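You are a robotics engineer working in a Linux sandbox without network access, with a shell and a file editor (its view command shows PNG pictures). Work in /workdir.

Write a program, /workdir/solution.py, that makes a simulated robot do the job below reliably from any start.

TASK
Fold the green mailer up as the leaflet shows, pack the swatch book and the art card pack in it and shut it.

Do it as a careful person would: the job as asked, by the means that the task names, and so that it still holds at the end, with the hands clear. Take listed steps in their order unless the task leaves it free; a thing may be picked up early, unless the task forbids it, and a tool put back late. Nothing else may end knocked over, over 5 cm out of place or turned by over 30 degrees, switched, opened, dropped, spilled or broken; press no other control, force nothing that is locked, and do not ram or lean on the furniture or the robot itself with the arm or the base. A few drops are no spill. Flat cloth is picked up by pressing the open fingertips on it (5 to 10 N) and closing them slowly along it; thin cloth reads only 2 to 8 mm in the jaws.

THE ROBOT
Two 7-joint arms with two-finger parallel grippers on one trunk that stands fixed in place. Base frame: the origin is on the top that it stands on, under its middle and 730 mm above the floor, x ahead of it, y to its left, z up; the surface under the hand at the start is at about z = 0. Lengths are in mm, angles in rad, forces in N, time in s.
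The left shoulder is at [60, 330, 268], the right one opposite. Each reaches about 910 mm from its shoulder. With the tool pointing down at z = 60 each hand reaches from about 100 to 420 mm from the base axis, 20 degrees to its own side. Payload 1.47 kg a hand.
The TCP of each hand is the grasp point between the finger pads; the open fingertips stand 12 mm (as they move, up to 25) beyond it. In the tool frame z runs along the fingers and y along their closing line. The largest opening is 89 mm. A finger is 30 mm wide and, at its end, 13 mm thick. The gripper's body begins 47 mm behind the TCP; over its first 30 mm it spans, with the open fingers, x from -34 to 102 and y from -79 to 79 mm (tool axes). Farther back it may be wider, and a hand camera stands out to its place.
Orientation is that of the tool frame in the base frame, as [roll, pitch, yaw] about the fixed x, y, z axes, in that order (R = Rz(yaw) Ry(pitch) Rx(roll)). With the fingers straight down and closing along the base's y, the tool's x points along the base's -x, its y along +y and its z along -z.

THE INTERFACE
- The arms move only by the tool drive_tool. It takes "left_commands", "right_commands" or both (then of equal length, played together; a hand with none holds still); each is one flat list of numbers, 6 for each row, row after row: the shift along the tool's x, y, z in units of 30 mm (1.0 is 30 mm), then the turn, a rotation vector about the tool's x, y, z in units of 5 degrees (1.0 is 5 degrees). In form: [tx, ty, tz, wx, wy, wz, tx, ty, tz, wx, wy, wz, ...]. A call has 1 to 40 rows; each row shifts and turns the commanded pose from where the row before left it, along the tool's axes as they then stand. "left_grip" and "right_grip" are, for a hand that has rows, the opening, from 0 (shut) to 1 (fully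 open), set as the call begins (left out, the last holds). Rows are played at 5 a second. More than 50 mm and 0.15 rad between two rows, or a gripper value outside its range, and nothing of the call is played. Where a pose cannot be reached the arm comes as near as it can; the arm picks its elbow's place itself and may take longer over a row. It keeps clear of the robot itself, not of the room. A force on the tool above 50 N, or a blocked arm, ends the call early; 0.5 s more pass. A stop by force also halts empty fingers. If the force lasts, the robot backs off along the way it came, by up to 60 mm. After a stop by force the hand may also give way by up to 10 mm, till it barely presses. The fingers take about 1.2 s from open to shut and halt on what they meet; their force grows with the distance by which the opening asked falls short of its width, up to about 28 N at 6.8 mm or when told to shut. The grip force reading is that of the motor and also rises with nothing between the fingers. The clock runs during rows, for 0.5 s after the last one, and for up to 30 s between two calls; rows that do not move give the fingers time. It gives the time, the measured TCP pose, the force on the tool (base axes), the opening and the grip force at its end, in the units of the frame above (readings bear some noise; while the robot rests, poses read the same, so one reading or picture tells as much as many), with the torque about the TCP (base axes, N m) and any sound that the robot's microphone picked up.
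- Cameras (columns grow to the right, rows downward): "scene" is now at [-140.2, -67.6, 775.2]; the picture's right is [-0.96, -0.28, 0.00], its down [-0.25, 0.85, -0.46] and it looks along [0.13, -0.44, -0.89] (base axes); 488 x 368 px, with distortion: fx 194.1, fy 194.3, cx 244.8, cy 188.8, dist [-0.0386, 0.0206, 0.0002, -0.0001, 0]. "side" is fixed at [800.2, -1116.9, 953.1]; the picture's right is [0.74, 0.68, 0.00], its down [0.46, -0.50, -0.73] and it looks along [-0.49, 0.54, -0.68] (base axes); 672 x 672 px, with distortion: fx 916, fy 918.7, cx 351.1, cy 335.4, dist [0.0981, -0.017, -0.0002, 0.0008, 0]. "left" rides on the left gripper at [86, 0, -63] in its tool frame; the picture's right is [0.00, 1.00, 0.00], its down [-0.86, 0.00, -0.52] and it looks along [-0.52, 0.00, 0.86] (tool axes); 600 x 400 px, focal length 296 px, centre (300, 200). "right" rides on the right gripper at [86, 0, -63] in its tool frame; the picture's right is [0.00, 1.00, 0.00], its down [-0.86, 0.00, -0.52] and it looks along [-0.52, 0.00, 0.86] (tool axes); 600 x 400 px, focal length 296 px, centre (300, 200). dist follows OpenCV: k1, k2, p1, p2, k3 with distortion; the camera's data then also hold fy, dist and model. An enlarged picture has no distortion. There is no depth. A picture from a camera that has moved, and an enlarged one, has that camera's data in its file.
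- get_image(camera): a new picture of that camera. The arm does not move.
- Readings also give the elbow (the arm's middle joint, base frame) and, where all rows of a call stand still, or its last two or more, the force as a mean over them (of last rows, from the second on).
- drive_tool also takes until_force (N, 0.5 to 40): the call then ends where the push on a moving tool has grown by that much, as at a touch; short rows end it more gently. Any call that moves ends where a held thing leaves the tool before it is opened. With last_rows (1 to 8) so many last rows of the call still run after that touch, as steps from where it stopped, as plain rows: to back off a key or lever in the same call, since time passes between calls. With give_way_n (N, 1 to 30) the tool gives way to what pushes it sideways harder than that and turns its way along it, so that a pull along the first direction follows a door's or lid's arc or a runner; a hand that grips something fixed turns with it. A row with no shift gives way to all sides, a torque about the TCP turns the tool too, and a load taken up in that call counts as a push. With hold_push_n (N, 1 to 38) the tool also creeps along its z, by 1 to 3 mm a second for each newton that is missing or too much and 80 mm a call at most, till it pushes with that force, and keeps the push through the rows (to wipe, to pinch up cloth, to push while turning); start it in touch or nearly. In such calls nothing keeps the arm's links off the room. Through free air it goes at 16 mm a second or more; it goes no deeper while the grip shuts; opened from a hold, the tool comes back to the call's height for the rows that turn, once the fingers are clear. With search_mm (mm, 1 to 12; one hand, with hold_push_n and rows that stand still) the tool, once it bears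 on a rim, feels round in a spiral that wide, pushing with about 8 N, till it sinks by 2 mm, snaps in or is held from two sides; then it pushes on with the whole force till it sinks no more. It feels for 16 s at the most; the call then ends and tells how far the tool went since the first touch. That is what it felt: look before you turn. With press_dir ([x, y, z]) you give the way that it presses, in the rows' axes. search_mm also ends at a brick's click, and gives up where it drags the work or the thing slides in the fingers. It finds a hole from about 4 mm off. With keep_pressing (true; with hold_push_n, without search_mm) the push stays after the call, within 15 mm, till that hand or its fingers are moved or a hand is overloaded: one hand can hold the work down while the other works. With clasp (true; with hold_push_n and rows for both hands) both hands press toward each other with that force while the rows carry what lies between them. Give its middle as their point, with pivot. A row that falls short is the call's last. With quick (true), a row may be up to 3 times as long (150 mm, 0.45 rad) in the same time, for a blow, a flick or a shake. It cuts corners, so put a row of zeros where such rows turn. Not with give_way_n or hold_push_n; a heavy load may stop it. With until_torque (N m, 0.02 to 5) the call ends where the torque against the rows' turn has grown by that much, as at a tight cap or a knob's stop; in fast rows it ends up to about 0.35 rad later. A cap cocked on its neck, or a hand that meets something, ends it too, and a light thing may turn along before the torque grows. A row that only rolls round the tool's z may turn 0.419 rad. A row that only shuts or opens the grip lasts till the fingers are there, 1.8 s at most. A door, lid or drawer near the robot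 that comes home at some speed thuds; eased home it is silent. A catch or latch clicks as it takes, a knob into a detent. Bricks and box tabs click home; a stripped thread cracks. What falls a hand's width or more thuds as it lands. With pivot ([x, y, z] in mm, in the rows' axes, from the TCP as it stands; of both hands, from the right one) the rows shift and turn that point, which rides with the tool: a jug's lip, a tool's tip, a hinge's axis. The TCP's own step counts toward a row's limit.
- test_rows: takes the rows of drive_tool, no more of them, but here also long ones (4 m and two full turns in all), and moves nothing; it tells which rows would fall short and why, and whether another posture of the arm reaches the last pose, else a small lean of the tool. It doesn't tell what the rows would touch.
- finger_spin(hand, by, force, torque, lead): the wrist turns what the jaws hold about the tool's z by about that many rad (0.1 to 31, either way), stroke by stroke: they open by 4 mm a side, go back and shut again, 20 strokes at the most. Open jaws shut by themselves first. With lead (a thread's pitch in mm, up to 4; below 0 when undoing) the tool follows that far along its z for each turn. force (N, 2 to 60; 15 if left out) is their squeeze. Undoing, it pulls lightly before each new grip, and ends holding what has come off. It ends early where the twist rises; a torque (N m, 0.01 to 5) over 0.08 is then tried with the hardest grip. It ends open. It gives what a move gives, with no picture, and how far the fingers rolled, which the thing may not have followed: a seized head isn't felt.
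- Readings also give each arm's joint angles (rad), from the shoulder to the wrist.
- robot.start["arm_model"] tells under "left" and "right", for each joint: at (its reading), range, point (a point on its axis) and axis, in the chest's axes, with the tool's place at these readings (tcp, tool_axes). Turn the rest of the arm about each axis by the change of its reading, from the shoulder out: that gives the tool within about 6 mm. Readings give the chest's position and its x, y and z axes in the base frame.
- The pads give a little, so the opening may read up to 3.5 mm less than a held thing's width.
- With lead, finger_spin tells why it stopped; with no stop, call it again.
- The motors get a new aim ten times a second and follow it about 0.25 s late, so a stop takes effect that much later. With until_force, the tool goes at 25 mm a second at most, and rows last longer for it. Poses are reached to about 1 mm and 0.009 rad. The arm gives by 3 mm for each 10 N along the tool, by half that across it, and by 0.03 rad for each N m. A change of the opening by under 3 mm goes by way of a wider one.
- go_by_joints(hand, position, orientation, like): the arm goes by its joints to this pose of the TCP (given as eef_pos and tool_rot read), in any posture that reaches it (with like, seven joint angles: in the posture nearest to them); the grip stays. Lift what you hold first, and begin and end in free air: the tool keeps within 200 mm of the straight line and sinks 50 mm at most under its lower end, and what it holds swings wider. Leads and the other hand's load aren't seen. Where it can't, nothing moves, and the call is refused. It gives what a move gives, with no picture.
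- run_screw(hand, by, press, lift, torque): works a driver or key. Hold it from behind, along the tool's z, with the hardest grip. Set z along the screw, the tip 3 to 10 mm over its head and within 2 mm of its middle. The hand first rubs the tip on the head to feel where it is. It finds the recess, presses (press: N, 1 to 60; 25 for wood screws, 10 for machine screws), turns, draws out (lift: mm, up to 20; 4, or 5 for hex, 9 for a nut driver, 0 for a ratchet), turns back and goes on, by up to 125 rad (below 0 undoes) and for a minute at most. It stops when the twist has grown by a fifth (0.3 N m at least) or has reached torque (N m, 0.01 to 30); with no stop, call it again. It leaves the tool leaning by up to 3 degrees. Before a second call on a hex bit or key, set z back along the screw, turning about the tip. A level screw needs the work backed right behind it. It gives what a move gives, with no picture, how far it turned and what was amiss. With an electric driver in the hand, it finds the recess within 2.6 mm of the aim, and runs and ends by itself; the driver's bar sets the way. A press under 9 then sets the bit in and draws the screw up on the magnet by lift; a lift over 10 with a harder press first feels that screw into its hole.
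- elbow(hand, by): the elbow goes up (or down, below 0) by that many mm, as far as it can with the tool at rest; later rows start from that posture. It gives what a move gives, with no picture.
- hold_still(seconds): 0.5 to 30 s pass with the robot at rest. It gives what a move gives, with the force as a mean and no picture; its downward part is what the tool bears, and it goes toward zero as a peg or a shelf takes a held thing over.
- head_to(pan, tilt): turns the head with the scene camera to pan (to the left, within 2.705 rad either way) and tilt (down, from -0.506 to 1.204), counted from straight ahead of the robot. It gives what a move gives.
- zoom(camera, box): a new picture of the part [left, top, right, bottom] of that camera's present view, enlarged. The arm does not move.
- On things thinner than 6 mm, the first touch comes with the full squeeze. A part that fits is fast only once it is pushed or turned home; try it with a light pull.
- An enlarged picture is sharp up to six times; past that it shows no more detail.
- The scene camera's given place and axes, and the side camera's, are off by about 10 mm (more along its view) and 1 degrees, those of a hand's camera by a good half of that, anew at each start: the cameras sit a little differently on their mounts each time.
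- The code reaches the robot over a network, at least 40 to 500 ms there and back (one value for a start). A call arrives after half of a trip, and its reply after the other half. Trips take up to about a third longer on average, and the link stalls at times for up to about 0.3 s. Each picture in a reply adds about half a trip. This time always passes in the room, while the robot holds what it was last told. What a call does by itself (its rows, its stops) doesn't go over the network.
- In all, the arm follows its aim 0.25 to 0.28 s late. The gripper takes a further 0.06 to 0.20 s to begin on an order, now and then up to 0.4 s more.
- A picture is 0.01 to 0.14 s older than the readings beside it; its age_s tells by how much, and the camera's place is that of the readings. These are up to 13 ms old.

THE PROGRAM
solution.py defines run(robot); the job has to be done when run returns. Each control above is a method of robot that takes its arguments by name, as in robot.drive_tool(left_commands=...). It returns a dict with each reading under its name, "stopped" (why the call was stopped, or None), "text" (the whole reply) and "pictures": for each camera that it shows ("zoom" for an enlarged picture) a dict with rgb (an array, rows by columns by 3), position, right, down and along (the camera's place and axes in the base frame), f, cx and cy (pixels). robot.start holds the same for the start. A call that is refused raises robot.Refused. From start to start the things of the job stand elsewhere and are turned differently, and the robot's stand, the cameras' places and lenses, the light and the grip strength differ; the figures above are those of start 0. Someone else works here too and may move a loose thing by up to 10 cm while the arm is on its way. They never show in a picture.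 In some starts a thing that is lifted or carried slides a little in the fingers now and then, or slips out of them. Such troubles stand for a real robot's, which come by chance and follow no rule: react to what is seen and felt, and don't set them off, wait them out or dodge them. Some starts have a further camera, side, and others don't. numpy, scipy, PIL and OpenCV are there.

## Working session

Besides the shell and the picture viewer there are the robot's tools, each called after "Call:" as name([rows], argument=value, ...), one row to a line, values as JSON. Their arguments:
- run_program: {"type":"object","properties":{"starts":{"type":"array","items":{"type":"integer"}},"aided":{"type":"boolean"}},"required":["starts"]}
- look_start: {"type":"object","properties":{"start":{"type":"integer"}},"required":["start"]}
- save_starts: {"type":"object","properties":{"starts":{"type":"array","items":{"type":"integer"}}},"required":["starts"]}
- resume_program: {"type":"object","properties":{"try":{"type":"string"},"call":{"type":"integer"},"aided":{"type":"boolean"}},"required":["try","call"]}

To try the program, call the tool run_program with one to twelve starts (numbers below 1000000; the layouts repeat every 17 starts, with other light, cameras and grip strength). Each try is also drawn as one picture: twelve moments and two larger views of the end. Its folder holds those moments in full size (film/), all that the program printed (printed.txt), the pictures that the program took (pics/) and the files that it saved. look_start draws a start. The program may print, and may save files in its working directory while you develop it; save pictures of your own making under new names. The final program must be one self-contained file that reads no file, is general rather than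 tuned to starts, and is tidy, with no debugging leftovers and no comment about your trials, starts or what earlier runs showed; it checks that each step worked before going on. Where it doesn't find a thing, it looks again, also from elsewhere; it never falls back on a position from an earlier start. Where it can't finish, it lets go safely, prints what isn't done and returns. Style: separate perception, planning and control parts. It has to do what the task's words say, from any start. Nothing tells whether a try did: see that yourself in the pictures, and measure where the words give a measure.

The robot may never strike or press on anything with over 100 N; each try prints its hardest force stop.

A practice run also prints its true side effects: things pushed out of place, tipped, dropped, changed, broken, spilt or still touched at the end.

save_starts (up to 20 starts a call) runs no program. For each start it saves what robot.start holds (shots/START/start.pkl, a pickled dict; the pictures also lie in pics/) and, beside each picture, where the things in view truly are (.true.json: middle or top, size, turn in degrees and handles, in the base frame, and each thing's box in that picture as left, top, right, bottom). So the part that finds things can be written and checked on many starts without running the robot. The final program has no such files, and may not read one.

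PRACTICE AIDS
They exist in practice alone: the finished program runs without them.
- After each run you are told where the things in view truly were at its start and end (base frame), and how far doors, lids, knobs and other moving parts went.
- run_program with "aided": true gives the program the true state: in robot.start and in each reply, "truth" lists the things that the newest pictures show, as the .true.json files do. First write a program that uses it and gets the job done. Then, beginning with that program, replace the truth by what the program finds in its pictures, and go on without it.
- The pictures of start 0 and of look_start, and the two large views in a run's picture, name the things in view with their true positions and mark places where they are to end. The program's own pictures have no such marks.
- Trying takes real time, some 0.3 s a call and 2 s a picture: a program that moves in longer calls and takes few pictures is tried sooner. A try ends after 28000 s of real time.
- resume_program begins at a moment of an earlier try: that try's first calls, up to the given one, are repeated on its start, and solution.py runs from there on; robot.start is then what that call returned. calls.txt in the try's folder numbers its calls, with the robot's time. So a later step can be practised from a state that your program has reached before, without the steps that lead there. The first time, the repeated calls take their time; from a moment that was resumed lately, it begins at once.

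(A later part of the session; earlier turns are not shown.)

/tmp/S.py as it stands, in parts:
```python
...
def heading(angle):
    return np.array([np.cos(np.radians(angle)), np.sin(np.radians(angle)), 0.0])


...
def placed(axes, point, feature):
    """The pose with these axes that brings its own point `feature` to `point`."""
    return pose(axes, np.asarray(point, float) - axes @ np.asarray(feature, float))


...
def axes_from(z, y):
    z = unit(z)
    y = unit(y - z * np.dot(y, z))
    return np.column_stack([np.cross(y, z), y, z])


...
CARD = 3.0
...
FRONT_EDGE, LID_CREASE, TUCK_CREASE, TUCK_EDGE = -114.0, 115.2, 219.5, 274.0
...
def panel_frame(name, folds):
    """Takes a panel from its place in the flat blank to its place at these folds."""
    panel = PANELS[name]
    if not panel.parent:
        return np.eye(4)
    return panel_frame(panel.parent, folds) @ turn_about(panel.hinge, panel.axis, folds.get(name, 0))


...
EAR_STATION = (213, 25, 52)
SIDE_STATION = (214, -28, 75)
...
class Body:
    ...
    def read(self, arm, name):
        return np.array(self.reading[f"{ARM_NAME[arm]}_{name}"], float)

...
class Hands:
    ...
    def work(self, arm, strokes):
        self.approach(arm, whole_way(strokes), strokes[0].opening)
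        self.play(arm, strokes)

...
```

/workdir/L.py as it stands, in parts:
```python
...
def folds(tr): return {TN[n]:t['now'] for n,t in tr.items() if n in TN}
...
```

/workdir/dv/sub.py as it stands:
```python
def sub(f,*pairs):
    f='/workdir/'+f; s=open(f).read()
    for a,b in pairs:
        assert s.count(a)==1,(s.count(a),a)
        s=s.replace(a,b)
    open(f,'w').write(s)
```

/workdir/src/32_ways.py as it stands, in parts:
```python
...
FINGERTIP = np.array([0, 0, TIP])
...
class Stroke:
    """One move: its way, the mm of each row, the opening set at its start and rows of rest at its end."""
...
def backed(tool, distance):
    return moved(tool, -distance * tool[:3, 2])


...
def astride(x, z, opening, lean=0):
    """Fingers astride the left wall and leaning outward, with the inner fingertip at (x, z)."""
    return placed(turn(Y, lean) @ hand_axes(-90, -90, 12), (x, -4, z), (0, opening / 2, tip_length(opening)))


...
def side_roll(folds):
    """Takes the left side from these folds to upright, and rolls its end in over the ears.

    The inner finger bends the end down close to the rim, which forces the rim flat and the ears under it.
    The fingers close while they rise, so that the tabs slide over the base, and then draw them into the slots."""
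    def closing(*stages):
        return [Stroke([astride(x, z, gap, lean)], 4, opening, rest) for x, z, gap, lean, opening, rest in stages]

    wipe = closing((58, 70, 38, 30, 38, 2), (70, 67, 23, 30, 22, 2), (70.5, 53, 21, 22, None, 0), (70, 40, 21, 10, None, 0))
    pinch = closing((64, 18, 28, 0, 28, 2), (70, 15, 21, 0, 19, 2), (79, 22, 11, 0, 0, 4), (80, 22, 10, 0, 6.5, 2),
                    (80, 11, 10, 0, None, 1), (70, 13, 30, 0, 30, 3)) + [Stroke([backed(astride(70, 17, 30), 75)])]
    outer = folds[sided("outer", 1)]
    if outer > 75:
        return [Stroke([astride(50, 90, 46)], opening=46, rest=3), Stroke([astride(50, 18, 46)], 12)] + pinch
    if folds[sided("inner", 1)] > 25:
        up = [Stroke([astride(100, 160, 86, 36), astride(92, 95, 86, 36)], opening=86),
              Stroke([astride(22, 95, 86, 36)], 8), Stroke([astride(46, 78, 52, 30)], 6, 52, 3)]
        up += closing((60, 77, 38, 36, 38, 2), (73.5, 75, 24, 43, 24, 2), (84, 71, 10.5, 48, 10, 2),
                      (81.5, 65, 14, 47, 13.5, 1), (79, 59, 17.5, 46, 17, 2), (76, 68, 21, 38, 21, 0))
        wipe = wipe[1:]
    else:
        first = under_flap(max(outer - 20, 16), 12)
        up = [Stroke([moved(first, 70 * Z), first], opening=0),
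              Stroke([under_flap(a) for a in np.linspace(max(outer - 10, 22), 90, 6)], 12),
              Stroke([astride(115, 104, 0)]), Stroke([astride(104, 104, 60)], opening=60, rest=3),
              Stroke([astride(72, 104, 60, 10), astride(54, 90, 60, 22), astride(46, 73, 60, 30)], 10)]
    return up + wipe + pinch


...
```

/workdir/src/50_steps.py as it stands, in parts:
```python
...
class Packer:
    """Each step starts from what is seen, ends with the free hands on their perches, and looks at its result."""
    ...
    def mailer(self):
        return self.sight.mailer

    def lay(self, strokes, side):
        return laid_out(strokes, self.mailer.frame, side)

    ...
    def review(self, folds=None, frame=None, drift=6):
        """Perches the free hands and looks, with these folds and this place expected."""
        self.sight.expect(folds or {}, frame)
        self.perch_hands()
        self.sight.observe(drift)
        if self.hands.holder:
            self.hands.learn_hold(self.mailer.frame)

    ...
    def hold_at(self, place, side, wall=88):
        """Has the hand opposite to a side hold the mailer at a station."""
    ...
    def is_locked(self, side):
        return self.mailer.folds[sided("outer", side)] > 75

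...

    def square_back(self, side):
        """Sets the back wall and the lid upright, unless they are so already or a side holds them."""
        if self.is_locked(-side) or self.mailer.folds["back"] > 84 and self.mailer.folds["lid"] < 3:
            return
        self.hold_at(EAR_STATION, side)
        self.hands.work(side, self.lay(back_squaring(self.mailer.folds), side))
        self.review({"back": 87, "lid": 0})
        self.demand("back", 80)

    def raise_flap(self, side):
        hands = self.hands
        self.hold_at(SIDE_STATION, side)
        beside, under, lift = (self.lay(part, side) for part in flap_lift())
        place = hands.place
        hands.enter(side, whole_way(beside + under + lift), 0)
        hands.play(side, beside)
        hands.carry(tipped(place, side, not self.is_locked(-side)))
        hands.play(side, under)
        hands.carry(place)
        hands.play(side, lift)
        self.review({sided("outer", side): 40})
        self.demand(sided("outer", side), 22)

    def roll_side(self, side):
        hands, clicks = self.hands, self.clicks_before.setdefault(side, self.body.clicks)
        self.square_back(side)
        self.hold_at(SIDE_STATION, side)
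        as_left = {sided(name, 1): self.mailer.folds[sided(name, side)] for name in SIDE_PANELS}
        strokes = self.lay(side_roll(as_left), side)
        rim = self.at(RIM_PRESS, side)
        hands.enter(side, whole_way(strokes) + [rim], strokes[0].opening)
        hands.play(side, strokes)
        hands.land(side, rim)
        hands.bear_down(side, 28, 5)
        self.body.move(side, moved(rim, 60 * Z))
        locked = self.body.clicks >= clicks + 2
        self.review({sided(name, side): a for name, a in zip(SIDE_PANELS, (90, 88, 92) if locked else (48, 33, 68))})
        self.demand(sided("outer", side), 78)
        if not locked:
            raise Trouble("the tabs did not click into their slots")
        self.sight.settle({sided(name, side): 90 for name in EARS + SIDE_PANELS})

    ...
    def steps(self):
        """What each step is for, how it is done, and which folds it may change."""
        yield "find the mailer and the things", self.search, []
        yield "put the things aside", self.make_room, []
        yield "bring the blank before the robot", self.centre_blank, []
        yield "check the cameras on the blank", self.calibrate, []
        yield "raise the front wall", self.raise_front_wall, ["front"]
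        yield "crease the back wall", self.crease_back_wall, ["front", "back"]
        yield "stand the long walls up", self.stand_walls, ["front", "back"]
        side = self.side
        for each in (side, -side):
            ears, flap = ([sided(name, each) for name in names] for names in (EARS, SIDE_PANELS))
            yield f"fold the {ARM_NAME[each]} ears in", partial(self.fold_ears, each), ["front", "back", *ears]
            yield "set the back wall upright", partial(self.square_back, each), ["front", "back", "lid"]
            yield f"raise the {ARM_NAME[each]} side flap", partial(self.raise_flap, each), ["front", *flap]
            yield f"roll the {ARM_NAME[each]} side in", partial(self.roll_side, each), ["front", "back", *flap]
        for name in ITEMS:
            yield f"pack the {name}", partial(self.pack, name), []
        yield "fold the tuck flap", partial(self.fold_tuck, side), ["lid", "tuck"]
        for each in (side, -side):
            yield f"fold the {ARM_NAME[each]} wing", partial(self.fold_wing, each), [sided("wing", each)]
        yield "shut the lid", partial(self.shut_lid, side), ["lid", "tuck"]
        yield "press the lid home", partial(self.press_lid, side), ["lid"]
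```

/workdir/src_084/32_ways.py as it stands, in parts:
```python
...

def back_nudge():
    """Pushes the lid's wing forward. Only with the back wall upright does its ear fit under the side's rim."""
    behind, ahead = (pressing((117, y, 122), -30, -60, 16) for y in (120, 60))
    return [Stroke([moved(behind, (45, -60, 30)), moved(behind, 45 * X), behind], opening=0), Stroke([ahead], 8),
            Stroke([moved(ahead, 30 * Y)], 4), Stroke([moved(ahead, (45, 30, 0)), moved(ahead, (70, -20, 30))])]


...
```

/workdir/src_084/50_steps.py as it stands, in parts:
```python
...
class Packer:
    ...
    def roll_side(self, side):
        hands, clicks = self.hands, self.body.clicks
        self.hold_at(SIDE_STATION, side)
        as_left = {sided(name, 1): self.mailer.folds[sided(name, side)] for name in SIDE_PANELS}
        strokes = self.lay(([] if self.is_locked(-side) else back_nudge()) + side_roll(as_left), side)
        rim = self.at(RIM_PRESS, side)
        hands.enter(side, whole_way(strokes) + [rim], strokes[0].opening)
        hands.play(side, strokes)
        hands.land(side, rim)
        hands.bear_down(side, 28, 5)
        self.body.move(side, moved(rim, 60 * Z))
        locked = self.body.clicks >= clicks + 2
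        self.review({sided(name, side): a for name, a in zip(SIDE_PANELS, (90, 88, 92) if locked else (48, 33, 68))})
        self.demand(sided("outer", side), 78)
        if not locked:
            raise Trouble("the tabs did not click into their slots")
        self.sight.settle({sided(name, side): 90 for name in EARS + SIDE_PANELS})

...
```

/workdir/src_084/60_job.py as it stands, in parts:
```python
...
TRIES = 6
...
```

```bash
cd /workdir && for r in runs/083_start*; do echo $r; grep "^==" $r/log.txt | grep -E "stand|ears" | head -3 | cut -c4-130; done; for s in 2 22; do awk '/crease the back wall F/,/stand the long walls u F/' runs/083_start$s/log.txt | grep -E "\| " | cut -c1-150 | sed -E 's/stand the long (drive|go_by) //' | sed -n 7,32p; done
```

```text
runs/083_start0
s6 @274 stand the long walls u F34 (257,-122,91) fr70 ba92 ber-40 
s7 @344 fold the left ears in F7 (223,24,52) fr88 ba81 fel90 ber-35 bel92 
s10 @455 fold the right ears in F5 (224,-24,128) fel90 fr88 il86 tl93 ol90 bel89 ba86 fer89 ber91 
runs/083_start10
s6 @216 stand the long walls u F29 (259,-122,91) fr72 ba91 ber-42 
s7 @286 fold the left ears in F8 (224,24,52) fr88 ba81 fel91 ber-36 bel94 
s10 @400 fold the right ears in F5 (224,-25,128) fel90 fr87 il86 tl93 ol90 bel90 ba88 fer91 ber92 
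runs/083_start2
s6 @204 stand the long walls u F40 (265,-119,88) li9 fr28 ba83 ber-40 TROUBLE the front panel stands at 26 degrees v67
s7 @278 stand the long walls u F25 (260,-120,90) li9 fr68 ba83 ber-40 
s8 @315 fold the left ears in F6 (224,24,52) fr88 ba82 fel87 ber-34 li9 bel92 
runs/083_start22
s6 @210 stand the long walls u F34 (256,120,88) fr69 ba92 bel-41 
s7 @278 fold the right ears in F7 (226,-27,128) fr88 ba81 bel-35 fer90 ber92 
s10 @392 fold the left ears in F3 (225,24,52) fer89 fr87 ir86 tr93 or90 ber90 ba88 fel89 bel91 
runs/083_start7
s6 @128 stand the long walls u F30 (263,-120,90) fr71 ba90 ber-39 
s7 @198 fold the left ears in F7 (225,23,52) fr88 ba80 fel89 ber-32 bel92 
s10 @311 fold the right ears in F5 (226,-27,128) fel89 fr88 il87 tl92 ol90 bel89 ba85 fer89 wl9 ber90 
runs/083_start8
s6 @199 stand the long walls u F34 (258,-119,91) fr73 ba91 ber-44 
s7 @269 fold the left ears in F6 (224,25,52) fr88 ba83 fel92 ber-38 bel95 
s10 @383 fold the right ears in F9 (226,-25,128) fel90 fr88 il89 tl90 ol90 bel89 ba86 fer93 wl9 ber93 
220  r p[284, -310, 26] w0 F[0, 0, 0][-2, 0, 20]   | ba30
222  r p[284, -310, 26] w0 F[0, -1, 0][-3, 0, 24]   | ba30
225  DEV0.9[1.0, 0.0, 0.8, 2.2, -0.0, 0.9, -1.4] l p[-14, -123, 172] w0 F[0, 0, 1][-4, 0, 24]   | ba30
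227  l p[-14, -123, 92] w0 F[0, 0, 0][-3, 0, 24]   | ba30
229  l p[221, -103, 84] w0 F[0, 0, 3][-2, -1, 24]   | ba115 li14
231  l p[238, -118, 59] w0 F[-9, 9, 19][-2, 0, 23]   | ba143 ber-10 li11 bel-10
233  l p[241, -118, 56] w0 F[-10, 11, 24][-3, -1, 25]   | ba147 ber-20 li11 bel-20
235  l p[242, -118, 54] w0 F[-10, 11, 24][-2, 0, 24]   | ba149 ber-27 li11 bel-27
237  l p[243, -118, 52] w0 F[-10, 12, 28][-2, -1, 22]   | ba151 ber-34 li11 bel-34
239  l p[244, -118, 50] w0 F[-9, 11, 28][-3, -1, 23]   | ba154 ber-43 li11 bel-43
241  l p[246, -118, 47] w0 F[-7, 11, 27][-2, 0, 23]   | ba158 ber-58 li10 bel-58
243  l p[247, -118, 43] w0 F[-6, 12, 25][-3, 0, 24]   | ba162 ber-74 li7 bel-74
245  l p[247, -119, 42] w0 F[-9, 14, 31][-2, -1, 23]   | ba163 ber-79 li7 bel-79
247  l p[248, -118, 41] w0 F[-9, 15, 36][-2, -1, 23]   | ba164 ber-79 li7 bel-79
249  l p[168, -95, 74] w0 F[0, -1, 1][-3, -1, 23]   | ba97 ber-40 li9 bel-40
251  l p[264, -99, 272] w0 F[-1, 0, 0][-2, -1, 23]   | ba97 ber-40 li9 bel-40
253  l p[264, -99, 312] w0 F[0, 0, 0][-3, -1, 23]   | ba97 ber-40 li9 bel-40
256  l p[389, -99, 111] w0 F[-1, 0, 0][-3, 0, 24]   | ber-40 li9
258  l p[392, -98, 52] w0 F[3, 0, 1][-3, 0, 24]   | ba97 ber-40 li9
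260  l p[300, -97, 48] w0 F[0, -1, 0][-3, 0, 23]   | ba83 ber-40 li9 bel-40
262  l p[364, -99, 134] w0 F[0, 0, -1][-2, -1, 23]   | ba83 ber-40 li9
264  r p[321, -308, 137] w0 F[0, 0, 0][-1, 0, 0]   | ba83 li9
266  l p[365, -100, 254] w0 F[1, 0, 1][0, -1, 1]   | ba83 ber-40 li9
226  l p[283, 313, 26] w0 F[-5, 3, 21][-1, 1, 0]   | ba30
228  l p[283, 313, 26] w0 F[-4, 0, 25][0, -1, 0]   | ba30
231  DEV0.9[0.9, 0.1, 0.8, 2.1, -0.0, 1.0, -1.4] r p[-14, 128, 177] w0 F[-4, 1, 24][0, 0, 0]   | ba30
233  r p[-14, 129, 97] w0 F[-3, -1, 24][0, 0, 0]   | ba30
235  r p[218, 106, 86] w0 F[-3, 0, 25][-1, -1, 0]   | ba116 li4
237  r p[235, 121, 59] w0 F[-4, 1, 23][-8, -4, 14]   | ba142 ber-8 bel-8
239  r p[238, 121, 56] w0 F[-4, 0, 24][-8, -8, 21]   | ba146 ber-18 bel-18
241  r p[239, 121, 54] w0 F[-2, 0, 23][-8, -9, 23]   | ba149 ber-26 bel-26
243  r p[240, 121, 52] w0 F[-4, -1, 23][-9, -11, 24]   | ba151 ber-33 bel-33
245  r p[241, 121, 50] w0 F[-2, -1, 23][-8, -10, 26]   | ba154 ber-43 bel-43
247  r p[243, 121, 47] w0 F[-3, 1, 24][-4, -8, 23]   | ba158 ber-58 bel-58
249  r p[245, 121, 43] w0 F[-3, 0, 25][-3, -10, 22]   | ba162 ber-74 bel-74
251  r p[245, 121, 42] w0 F[-3, 1, 24][-5, -11, 25]   | ba163 ber-78 bel-78
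253  r p[245, 121, 41] w0 F[-2, 1, 24][-8, -14, 30]   | ba164 ber-79 bel-79
255  r p[163, 100, 75] w0 F[-3, 0, 24][0, 0, 1]   | ba97 ber-41 bel-41
257  r p[262, 100, 274] w0 F[-3, 0, 24][0, 0, 0]   | ba97 ber-41 bel-41
259  r p[302, -60, 314] w0 F[-3, 1, 24][0, 0, 0]   | ba97 bel-41
262  r p[386, 100, 110] w0 F[-2, 1, 23][0, 0, 1]   | bel-41
264  r p[385, 102, 51] w0 F[-3, 0, 23][-1, 0, 1]   | ba97 bel-41
266  r p[299, 100, 52] w0 F[-4, 0, 24][3, 0, 6]   | ba92 ber-41 bel-41
268  r p[360, 101, 135] w0 F[-2, 0, 24][0, 0, 0]   | bel-41
270  l p[322, 308, 135] w0 F[0, 0, 1][1, 0, 0]   | bel-41
272  r p[360, 100, 255] w0 F[0, 0, 0][0, 0, 0]   | ba92 bel-41
```

```bash
cd /workdir && export OMP_NUM_THREADS=1 OPENBLAS_NUM_THREADS=1 && diff <(grep -n -A16 "^def back_push" src_083/32_ways.py | cut -d- -f2-) <(grep -n -A16 "^def back_push" src/32_ways.py| cut -d- -f2-); grep -n "hard = " src_083/32_ways.py src/32_ways.py; grep -n "onto_wall =" src_083/32_ways.py src/32_ways.py; for s in 1 6 9; do awk '/crease the back wall F/,/stand the long walls u F/' runs/084_start$s/log.txt | cut -c1-150 | sed -E 's/stand the long (drive|go_by) //' | tail -n 21 | head -12; done
```

```text
17c17
<     hard = [pushing(55, 152 + 2 * k, 6 + k) for k in range(8)]
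---
>     hard = [pushing(55, 152 + 2 * k, 6 + k) for k in range(5)]
src_083/32_ways.py:143:    hard = [pushing(55, 152 + 2 * k, 6 + k) for k in range(8)]
src/32_ways.py:143:    hard = [pushing(55, 152 + 2 * k, 6 + k) for k in range(5)]
src_083/32_ways.py:142:    onto_wall = [pushing(68, 125, 0, 28), pushing(58, 129, 0, 26), pushing(55, 138, 0, 10), pushing(55, 148, 4)]
src/32_ways.py:142:    onto_wall = [pushing(68, 125, 0, 28), pushing(58, 129, 0, 26), pushing(55, 138, 0, 10), pushing(55, 148, 4)]
212  l p[219, -104, 86] w0 F[-2, -1, 2][-4, 0, 26]  
213  l p[235, -119, 59] w0 F[-7, 6, 13][-3, 1, 26]  
214  l p[237, -119, 56] w0 F[-7, 8, 20][-2, 1, 27]  
215  l p[239, -119, 54] w0 F[-7, 9, 23][-3, 0, 26]  
216  l p[240, -119, 52] w0 F[-6, 10, 26][-3, 0, 26]  
217  l p[241, -119, 51] w0 F[-5, 11, 27][-3, 1, 27]  
218  l p[242, -119, 48] w0 F[-6, 11, 27][-3, 0, 27]  
219  l p[165, -97, 75] w0 F[1, 0, 0][-3, 0, 26]  
220  l p[261, -98, 272] w0 F[0, 0, 0][-3, 0, 26]  
221  l p[261, -99, 394] w0 F[0, 0, -1][-3, 0, 26]  
222  l p[385, -98, 209] w0 F[-1, 0, 0][-1, -1, 26]  
223  l p[386, -98, 113] w0 F[1, 0, 0][-2, 1, 26]  
139  r p[217, 102, 85] w0 F[-3, 0, 27][-2, -1, 1]  
140  r p[236, 119, 59] w0 F[-3, 1, 27][-8, -8, 16]  
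141  r p[238, 119, 56] w0 F[-3, 1, 26][-8, -8, 22]  
142  r p[240, 119, 54] w0 F[-3, 0, 26][-7, -10, 24]  
143  r p[241, 119, 52] w0 F[-3, 0, 26][-8, -10, 25]  
144  r p[242, 119, 50] w0 F[-2, 1, 26][-8, -10, 25]  
145  r p[243, 119, 47] w0 F[-3, 1, 26][-6, -6, 22]  
146  r p[167, 96, 76] w0 F[-1, 1, 27][-1, 0, 0]  
147  r p[260, 95, 273] w0 F[-3, 1, 26][0, -1, 0]  
148  r p[262, 97, 314] w0 F[-3, 0, 28][0, 0, 0]  
149  r p[386, 98, 130] w0 F[-3, 0, 26][0, -1, 1]  
150  r p[386, 98, 113] w0 F[-2, 0, 26][-1, 0, 1]  
174  l p[217, -105, 86] w0 F[-1, 0, 2][-2, -3, 26]  
175  l p[234, -121, 59] w0 F[-6, 7, 17][-2, -2, 27]  
176  l p[237, -121, 56] w0 F[-7, 10, 22][-2, -3, 27]  
177  l p[238, -121, 54] w0 F[-6, 9, 24][-2, -2, 26]  
178  l p[239, -121, 52] w0 F[-7, 11, 24][-1, -4, 26]  
179  l p[240, -122, 50] w0 F[-6, 10, 26][-2, -3, 26]  
180  l p[241, -121, 48] w0 F[-5, 10, 25][-1, -4, 26]  
181  l p[164, -99, 74] w0 F[0, 0, 0][-2, -4, 27]  
182  l p[260, -101, 271] w0 F[-1, 0, 0][-2, -3, 26]  
183  l p[261, -100, 312] w0 F[0, 0, 0][-2, -2, 27]  
184  l p[386, -100, 210] w0 F[1, 0, 0][-1, -3, 26]  
185  l p[385, -99, 113] w0 F[0, 0, -1][-2, -2, 26]  
```

```bash
cd /workdir && export OMP_NUM_THREADS=1 OPENBLAS_NUM_THREADS=1 && cp src_084/32_ways.py src/32_ways.py && python3 - <<'E'
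import sys; sys.path.insert(0,'dv')
from sub import sub
sub('src/32_ways.py',("for k in range(5)]","for k in range(6)]"),
('''def back_nudge():''','''def lid_straightening(folds):
    """Takes the lid by its wing and bends it back; if it leans forward, the rising side pushes the back wall away."""
    def gripping(back, lid, out=0):
        grip = placed(axes_from(-heading(42), -Z), (102, LID_CREASE + 58, CARD / 2), FINGERTIP)
        return panel_frame("lid", {"back": back, "lid": lid}) @ backed(grip, out)

    found = folds["back"], folds["lid"]
    return [Stroke([gripping(*found, 55)], opening=44, rest=2), Stroke([gripping(*found)]),
            Stroke([gripping(*found)], opening=0, rest=5),
            Stroke([gripping(90, -min(8 + 2 * folds["lid"], 28)), gripping(89, -1)], 6),
            Stroke([gripping(89, -1)], opening=30, rest=3), Stroke([gripping(89, -1, 55)])]


def back_nudge():'''),
("""Stroke([astride(46, 78, 52, 30)], 6, 52, 3)]
""","""Stroke([astride(46, 78, 52, 30)], 6, 52, 3)]
        up += closing((60, 77, 38, 36, 38, 2), (73, 75, 24, 43, 24, 2), (83.5, 71, 9.5, 48, 9, 2),
                      (82, 57, 10.5, 48, None, 2), (82, 69, 10.5, 48, None, 0))
        wipe = wipe[1:]
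"""),
("""The inner finger bends the end down close to the rim, which forces the rim flat and the ears under it.
""","""The inner finger bends the end down close to the rim, which forces the rim flat and the ears under it.
    An end that is creased already gives too easily for that, so then the finger presses on the rim itself.
"""))
s=open('src/50_steps.py').read()
old=s[s.index('    def square_back'):s.index('    def raise_flap')]
sub('src/50_steps.py',(old,'''    def straighten_lid(self, side):
        if self.mailer.folds["lid"] > 3 and not self.is_locked(-side):
            self.hold_at(EAR_STATION, side)
            self.hands.work(side, self.lay(lid_straightening(self.mailer.folds), side))
            self.review({"back": 87, "lid": 0})

'''),("        self.square_back(side)\n","        self.straighten_lid(side)\n"),
("""            yield "set the back wall upright", partial(self.square_back, each), ["front", "back", "lid"]
""",""),
("""        hands = self.hands
        self.hold_at(SIDE_STATION, side)
""","""        hands = self.hands
        self.straighten_lid(side)
        self.hold_at(SIDE_STATION, side)
"""),
("self.lay(side_roll(as_left), side)","self.lay(([] if self.is_locked(-side) else back_nudge()) + side_roll(as_left), side)"))
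E
diff src_084/50_steps.py src/50_steps.py
cat > dv/x.py <<'E'
TRACE=('roll',); WATCH='or tr ir ba li'; TRIES=2; STOP='roll'
_sq=Packer.straighten_lid; _count=[0]; _nudge=back_nudge
def _skip(self,side):
    _count[0]+=1
    if _count[0]>1: _sq(self,side)
def back_nudge(): return _nudge() if _count[0]>1 else []
Packer.straighten_lid=_skip
E
python3 dv/res.py 084_start6 9 dv/x.py
```

```text
12c12
<         self.side, self.spoilt, self.packings = 1, [], 0
---
>         self.side, self.spoilt, self.packings, self.clicks_before = 1, [], 0, {}
223a224,229
>     def straighten_lid(self, side):
>         if self.mailer.folds["lid"] > 3 and not self.is_locked(-side):
>             self.hold_at(EAR_STATION, side)
>             self.hands.work(side, self.lay(lid_straightening(self.mailer.folds), side))
>             self.review({"back": 87, "lid": 0})
> 
225a232
>         self.straighten_lid(side)
239c246,247
<         hands, clicks = self.hands, self.body.clicks
---
>         hands, clicks = self.hands, self.clicks_before.setdefault(side, self.body.clicks)
>         self.straighten_lid(side)
338a347,350
>     def is_tucked_in(self):
>         folds = self.mailer.folds
>         return folds["lid"] > 58 and folds["lid"] + folds["tuck"] > 152
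> 
339a352,353
>         if self.is_tucked_in():
>             return
348c362,363
<         self.demand("lid", 74)
---
>         if not self.is_tucked_in():
>             raise Trouble("the tuck flap has not gone in behind the front wall")
/workdir/runs/084_start6 call 199
```

Call:
resume_program(try="084_start6", call=199, aided=true)

```text
start 6: the program ran to its end; ended at 619 s after 172 calls; force stops 0; side effects: none; picture: runs/087_start6/film.png
truly, at the start (base frame, mm): green mailer middle [265.0, -9.0, 2.0], turned 92.0 degrees; swatch book middle [246.0, -392.0, 9.0], turned 88.0 degrees; green mailer inside top [261.0, -9.0, 3.0], turned 92.0 degrees; art card pack middle [262.0, 266.0, 9.0], turned 38.0 degrees; green mailer right front ear middle [344.0, 104.0, 2.0], turned to -0.0 degrees (shut 90.0, open 0.0); green mailer front wall middle [349.0, -5.0, 2.0], turned to -0.0 degrees (shut 90.0, open 0.0); green mailer right outer wall middle [260.0, 110.0, 2.0], turned to -0.0 degrees (shut 90.0, open 0.0); green mailer right wall top middle [259.0, 144.0, 2.0], turned to 0.0 degrees (shut 90.0, open 0.0); green mailer right inner wall middle [257.0, 177.0, 2.0], turned to 0.0 degrees (shut 90.0, open 0.0); green mailer left front ear middle [353.0, -114.0, 2.0], turned to -0.0 degrees (shut 90.0, open 0.0); green mailer left inner wall middle [273.0, -195.0, 2.0], turned to 0.0 degrees (shut 90.0, open 0.0); green mailer right back ear middle [178.0, 96.0, 2.0], turned to 0.0 degrees (shut 90.0, open 0.0); green mailer left wall top middle [272.0, -161.0, 2.0], turned to 0.0 degrees (shut 90.0, open 0.0); green mailer back wall middle [181.0, -12.0, 2.0], turned to -0.0 degrees (shut 90.0, open 0.0); green mailer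 left outer wall middle [271.0, -128.0, 2.0], turned to -0.0 degrees (shut 90.0, open 0.0); green mailer left back ear middle [187.0, -121.0, 2.0], turned to 0.0 degrees (shut 90.0, open 0.0)
truly, at the end (base frame, mm): green mailer middle [214.0, 27.0, 2.0], turned 106.0 degrees; swatch book middle [246.0, -392.0, 9.0], turned 88.0 degrees; green mailer inside top [210.0, 26.0, 3.0], turned 106.0 degrees; art card pack middle [256.0, -290.0, 9.0], turned -180.0 degrees; green mailer left lid wing middle [178.0, -86.0, 115.0], turned to 1.4 degrees (shut 90.0, open 0.0); green mailer tuck flap middle [144.0, 8.0, 193.0], turned to 0.9 degrees (shut 90.0, open 0.0); green mailer left inner wall middle [244.0, -78.0, 63.0], turned to 69.3 degrees (shut 90.0, open 0.0); green mailer left wall top middle [251.0, -103.0, 45.0], turned to 39.9 degrees (shut 90.0, open 0.0); green mailer right lid wing middle [124.0, 105.0, 115.0], turned to 0.1 degrees (shut 90.0, open 0.0); green mailer right front ear middle [246.0, 149.0, 29.0], turned to -0.8 degrees (shut 90.0, open 0.0); green mailer left front ear middle [277.0, -44.0, 37.0], turned to 89.0 degrees (shut 90.0, open 0.0); green mailer lid middle [151.0, 10.0, 114.0], turned to 0.9 degrees (shut 90.0, open 0.0); green mailer front wall middle [276.0, 45.0, 30.0], turned to 70.9 degrees (shut 90.0, open 0.0); green mailer left outer wall middle [244.0, -80.0, 22.0], turned to 40.9 degrees (shut 90.0, open 0.0); green mailer left back ear middle [205.0, -64.0, 33.0], turned to 89.1 degrees (shut 90.0, open 0.0); green mailer right outer wall middle [182.0, 142.0, 2.0], turned to 0.5 degrees (shut 90.0, open 0.0)
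truly, parts that move: green mailer right front ear turns from 90 (shut) to 0 (open) degrees: -0 at the start, -1 to -0 on the way, -0.8 at the end; green mailer front wall turns from 90 (shut) to 0 (open) degrees: -0 at the start, -0 to 89.1 on the way, 70.9 at the end; green mailer right outer wall turns from 90 (shut) to 0 (open) degrees: -0 at the start, -0 to 0.8 on the way, 0.5 at the end; green mailer right wall top turns from 90 (shut) to 0 (open) degrees: 0 at the start, 0 to 1.3 on the way, 0.9 at the end; green mailer right inner wall turns from 90 (shut) to 0 (open) degrees: 0 at the start, 0 to 1.3 on the way, 1 at the end; green mailer left front ear turns from 90 (shut) to 0 (open) degrees: -0 at the start, -0 to 92.4 on the way, 89 at the end; green mailer left inner wall turns from 90 (shut) to 0 (open) degrees: 0 at the start, 0 to 119.1 on the way, 69.3 at the end; green mailer right back ear turns from 90 (shut) to 0 (open) degrees: 0 at the start, -21.5 to 0 on the way, -21.5 at the end
Trying to roll the right side in: the outer right panel stands at 42 degrees.
Trying to roll the right side in: the outer right panel stands at 42 degrees.
Not done: roll the right side in.
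678s 371 calls cpu 29
```

```bash
cd /workdir; ls; cat mk; cat dv/x.py; wc -l src/*.py
```

```text
L.py
dev.py
dv
ev.py
exp.py
lg
lib0.py
lib1.py
lib2.py
lib3.py
lib4.py
lib5.py
lib6.py
mk
model.py
mont.py
pics
pr
runs
s1.py
seq.py
shots
solution.py
src
src_076
src_083
src_084
start0
sw.py
t1.py
t2.py
t3.py
t4.py
t5.py
t6.py
t7.py
t8.py
tab.py
v
cat src/*.py "$@" > solution.py
TRACE=('roll',); WATCH='or tr ir ba li'; TRIES=2; STOP='roll'
_sq=Packer.straighten_lid; _count=[0]; _nudge=back_nudge
def _skip(self,side):
    _count[0]+=1
    if _count[0]>1: _sq(self,side)
def back_nudge(): return _nudge() if _count[0]>1 else []
Packer.straighten_lid=_skip
   122 src/00_geometry.py
   216 src/10_models.py
   106 src/20_views.py
   245 src/22_mailer_sight.py
   145 src/24_item_sight.py
   242 src/30_postures.py
   338 src/32_ways.py
   213 src/34_layout.py
   165 src/40_body.py
   159 src/42_sight.py
   171 src/44_hands.py
   400 src/50_steps.py
    36 src/60_job.py
  2558 total
```

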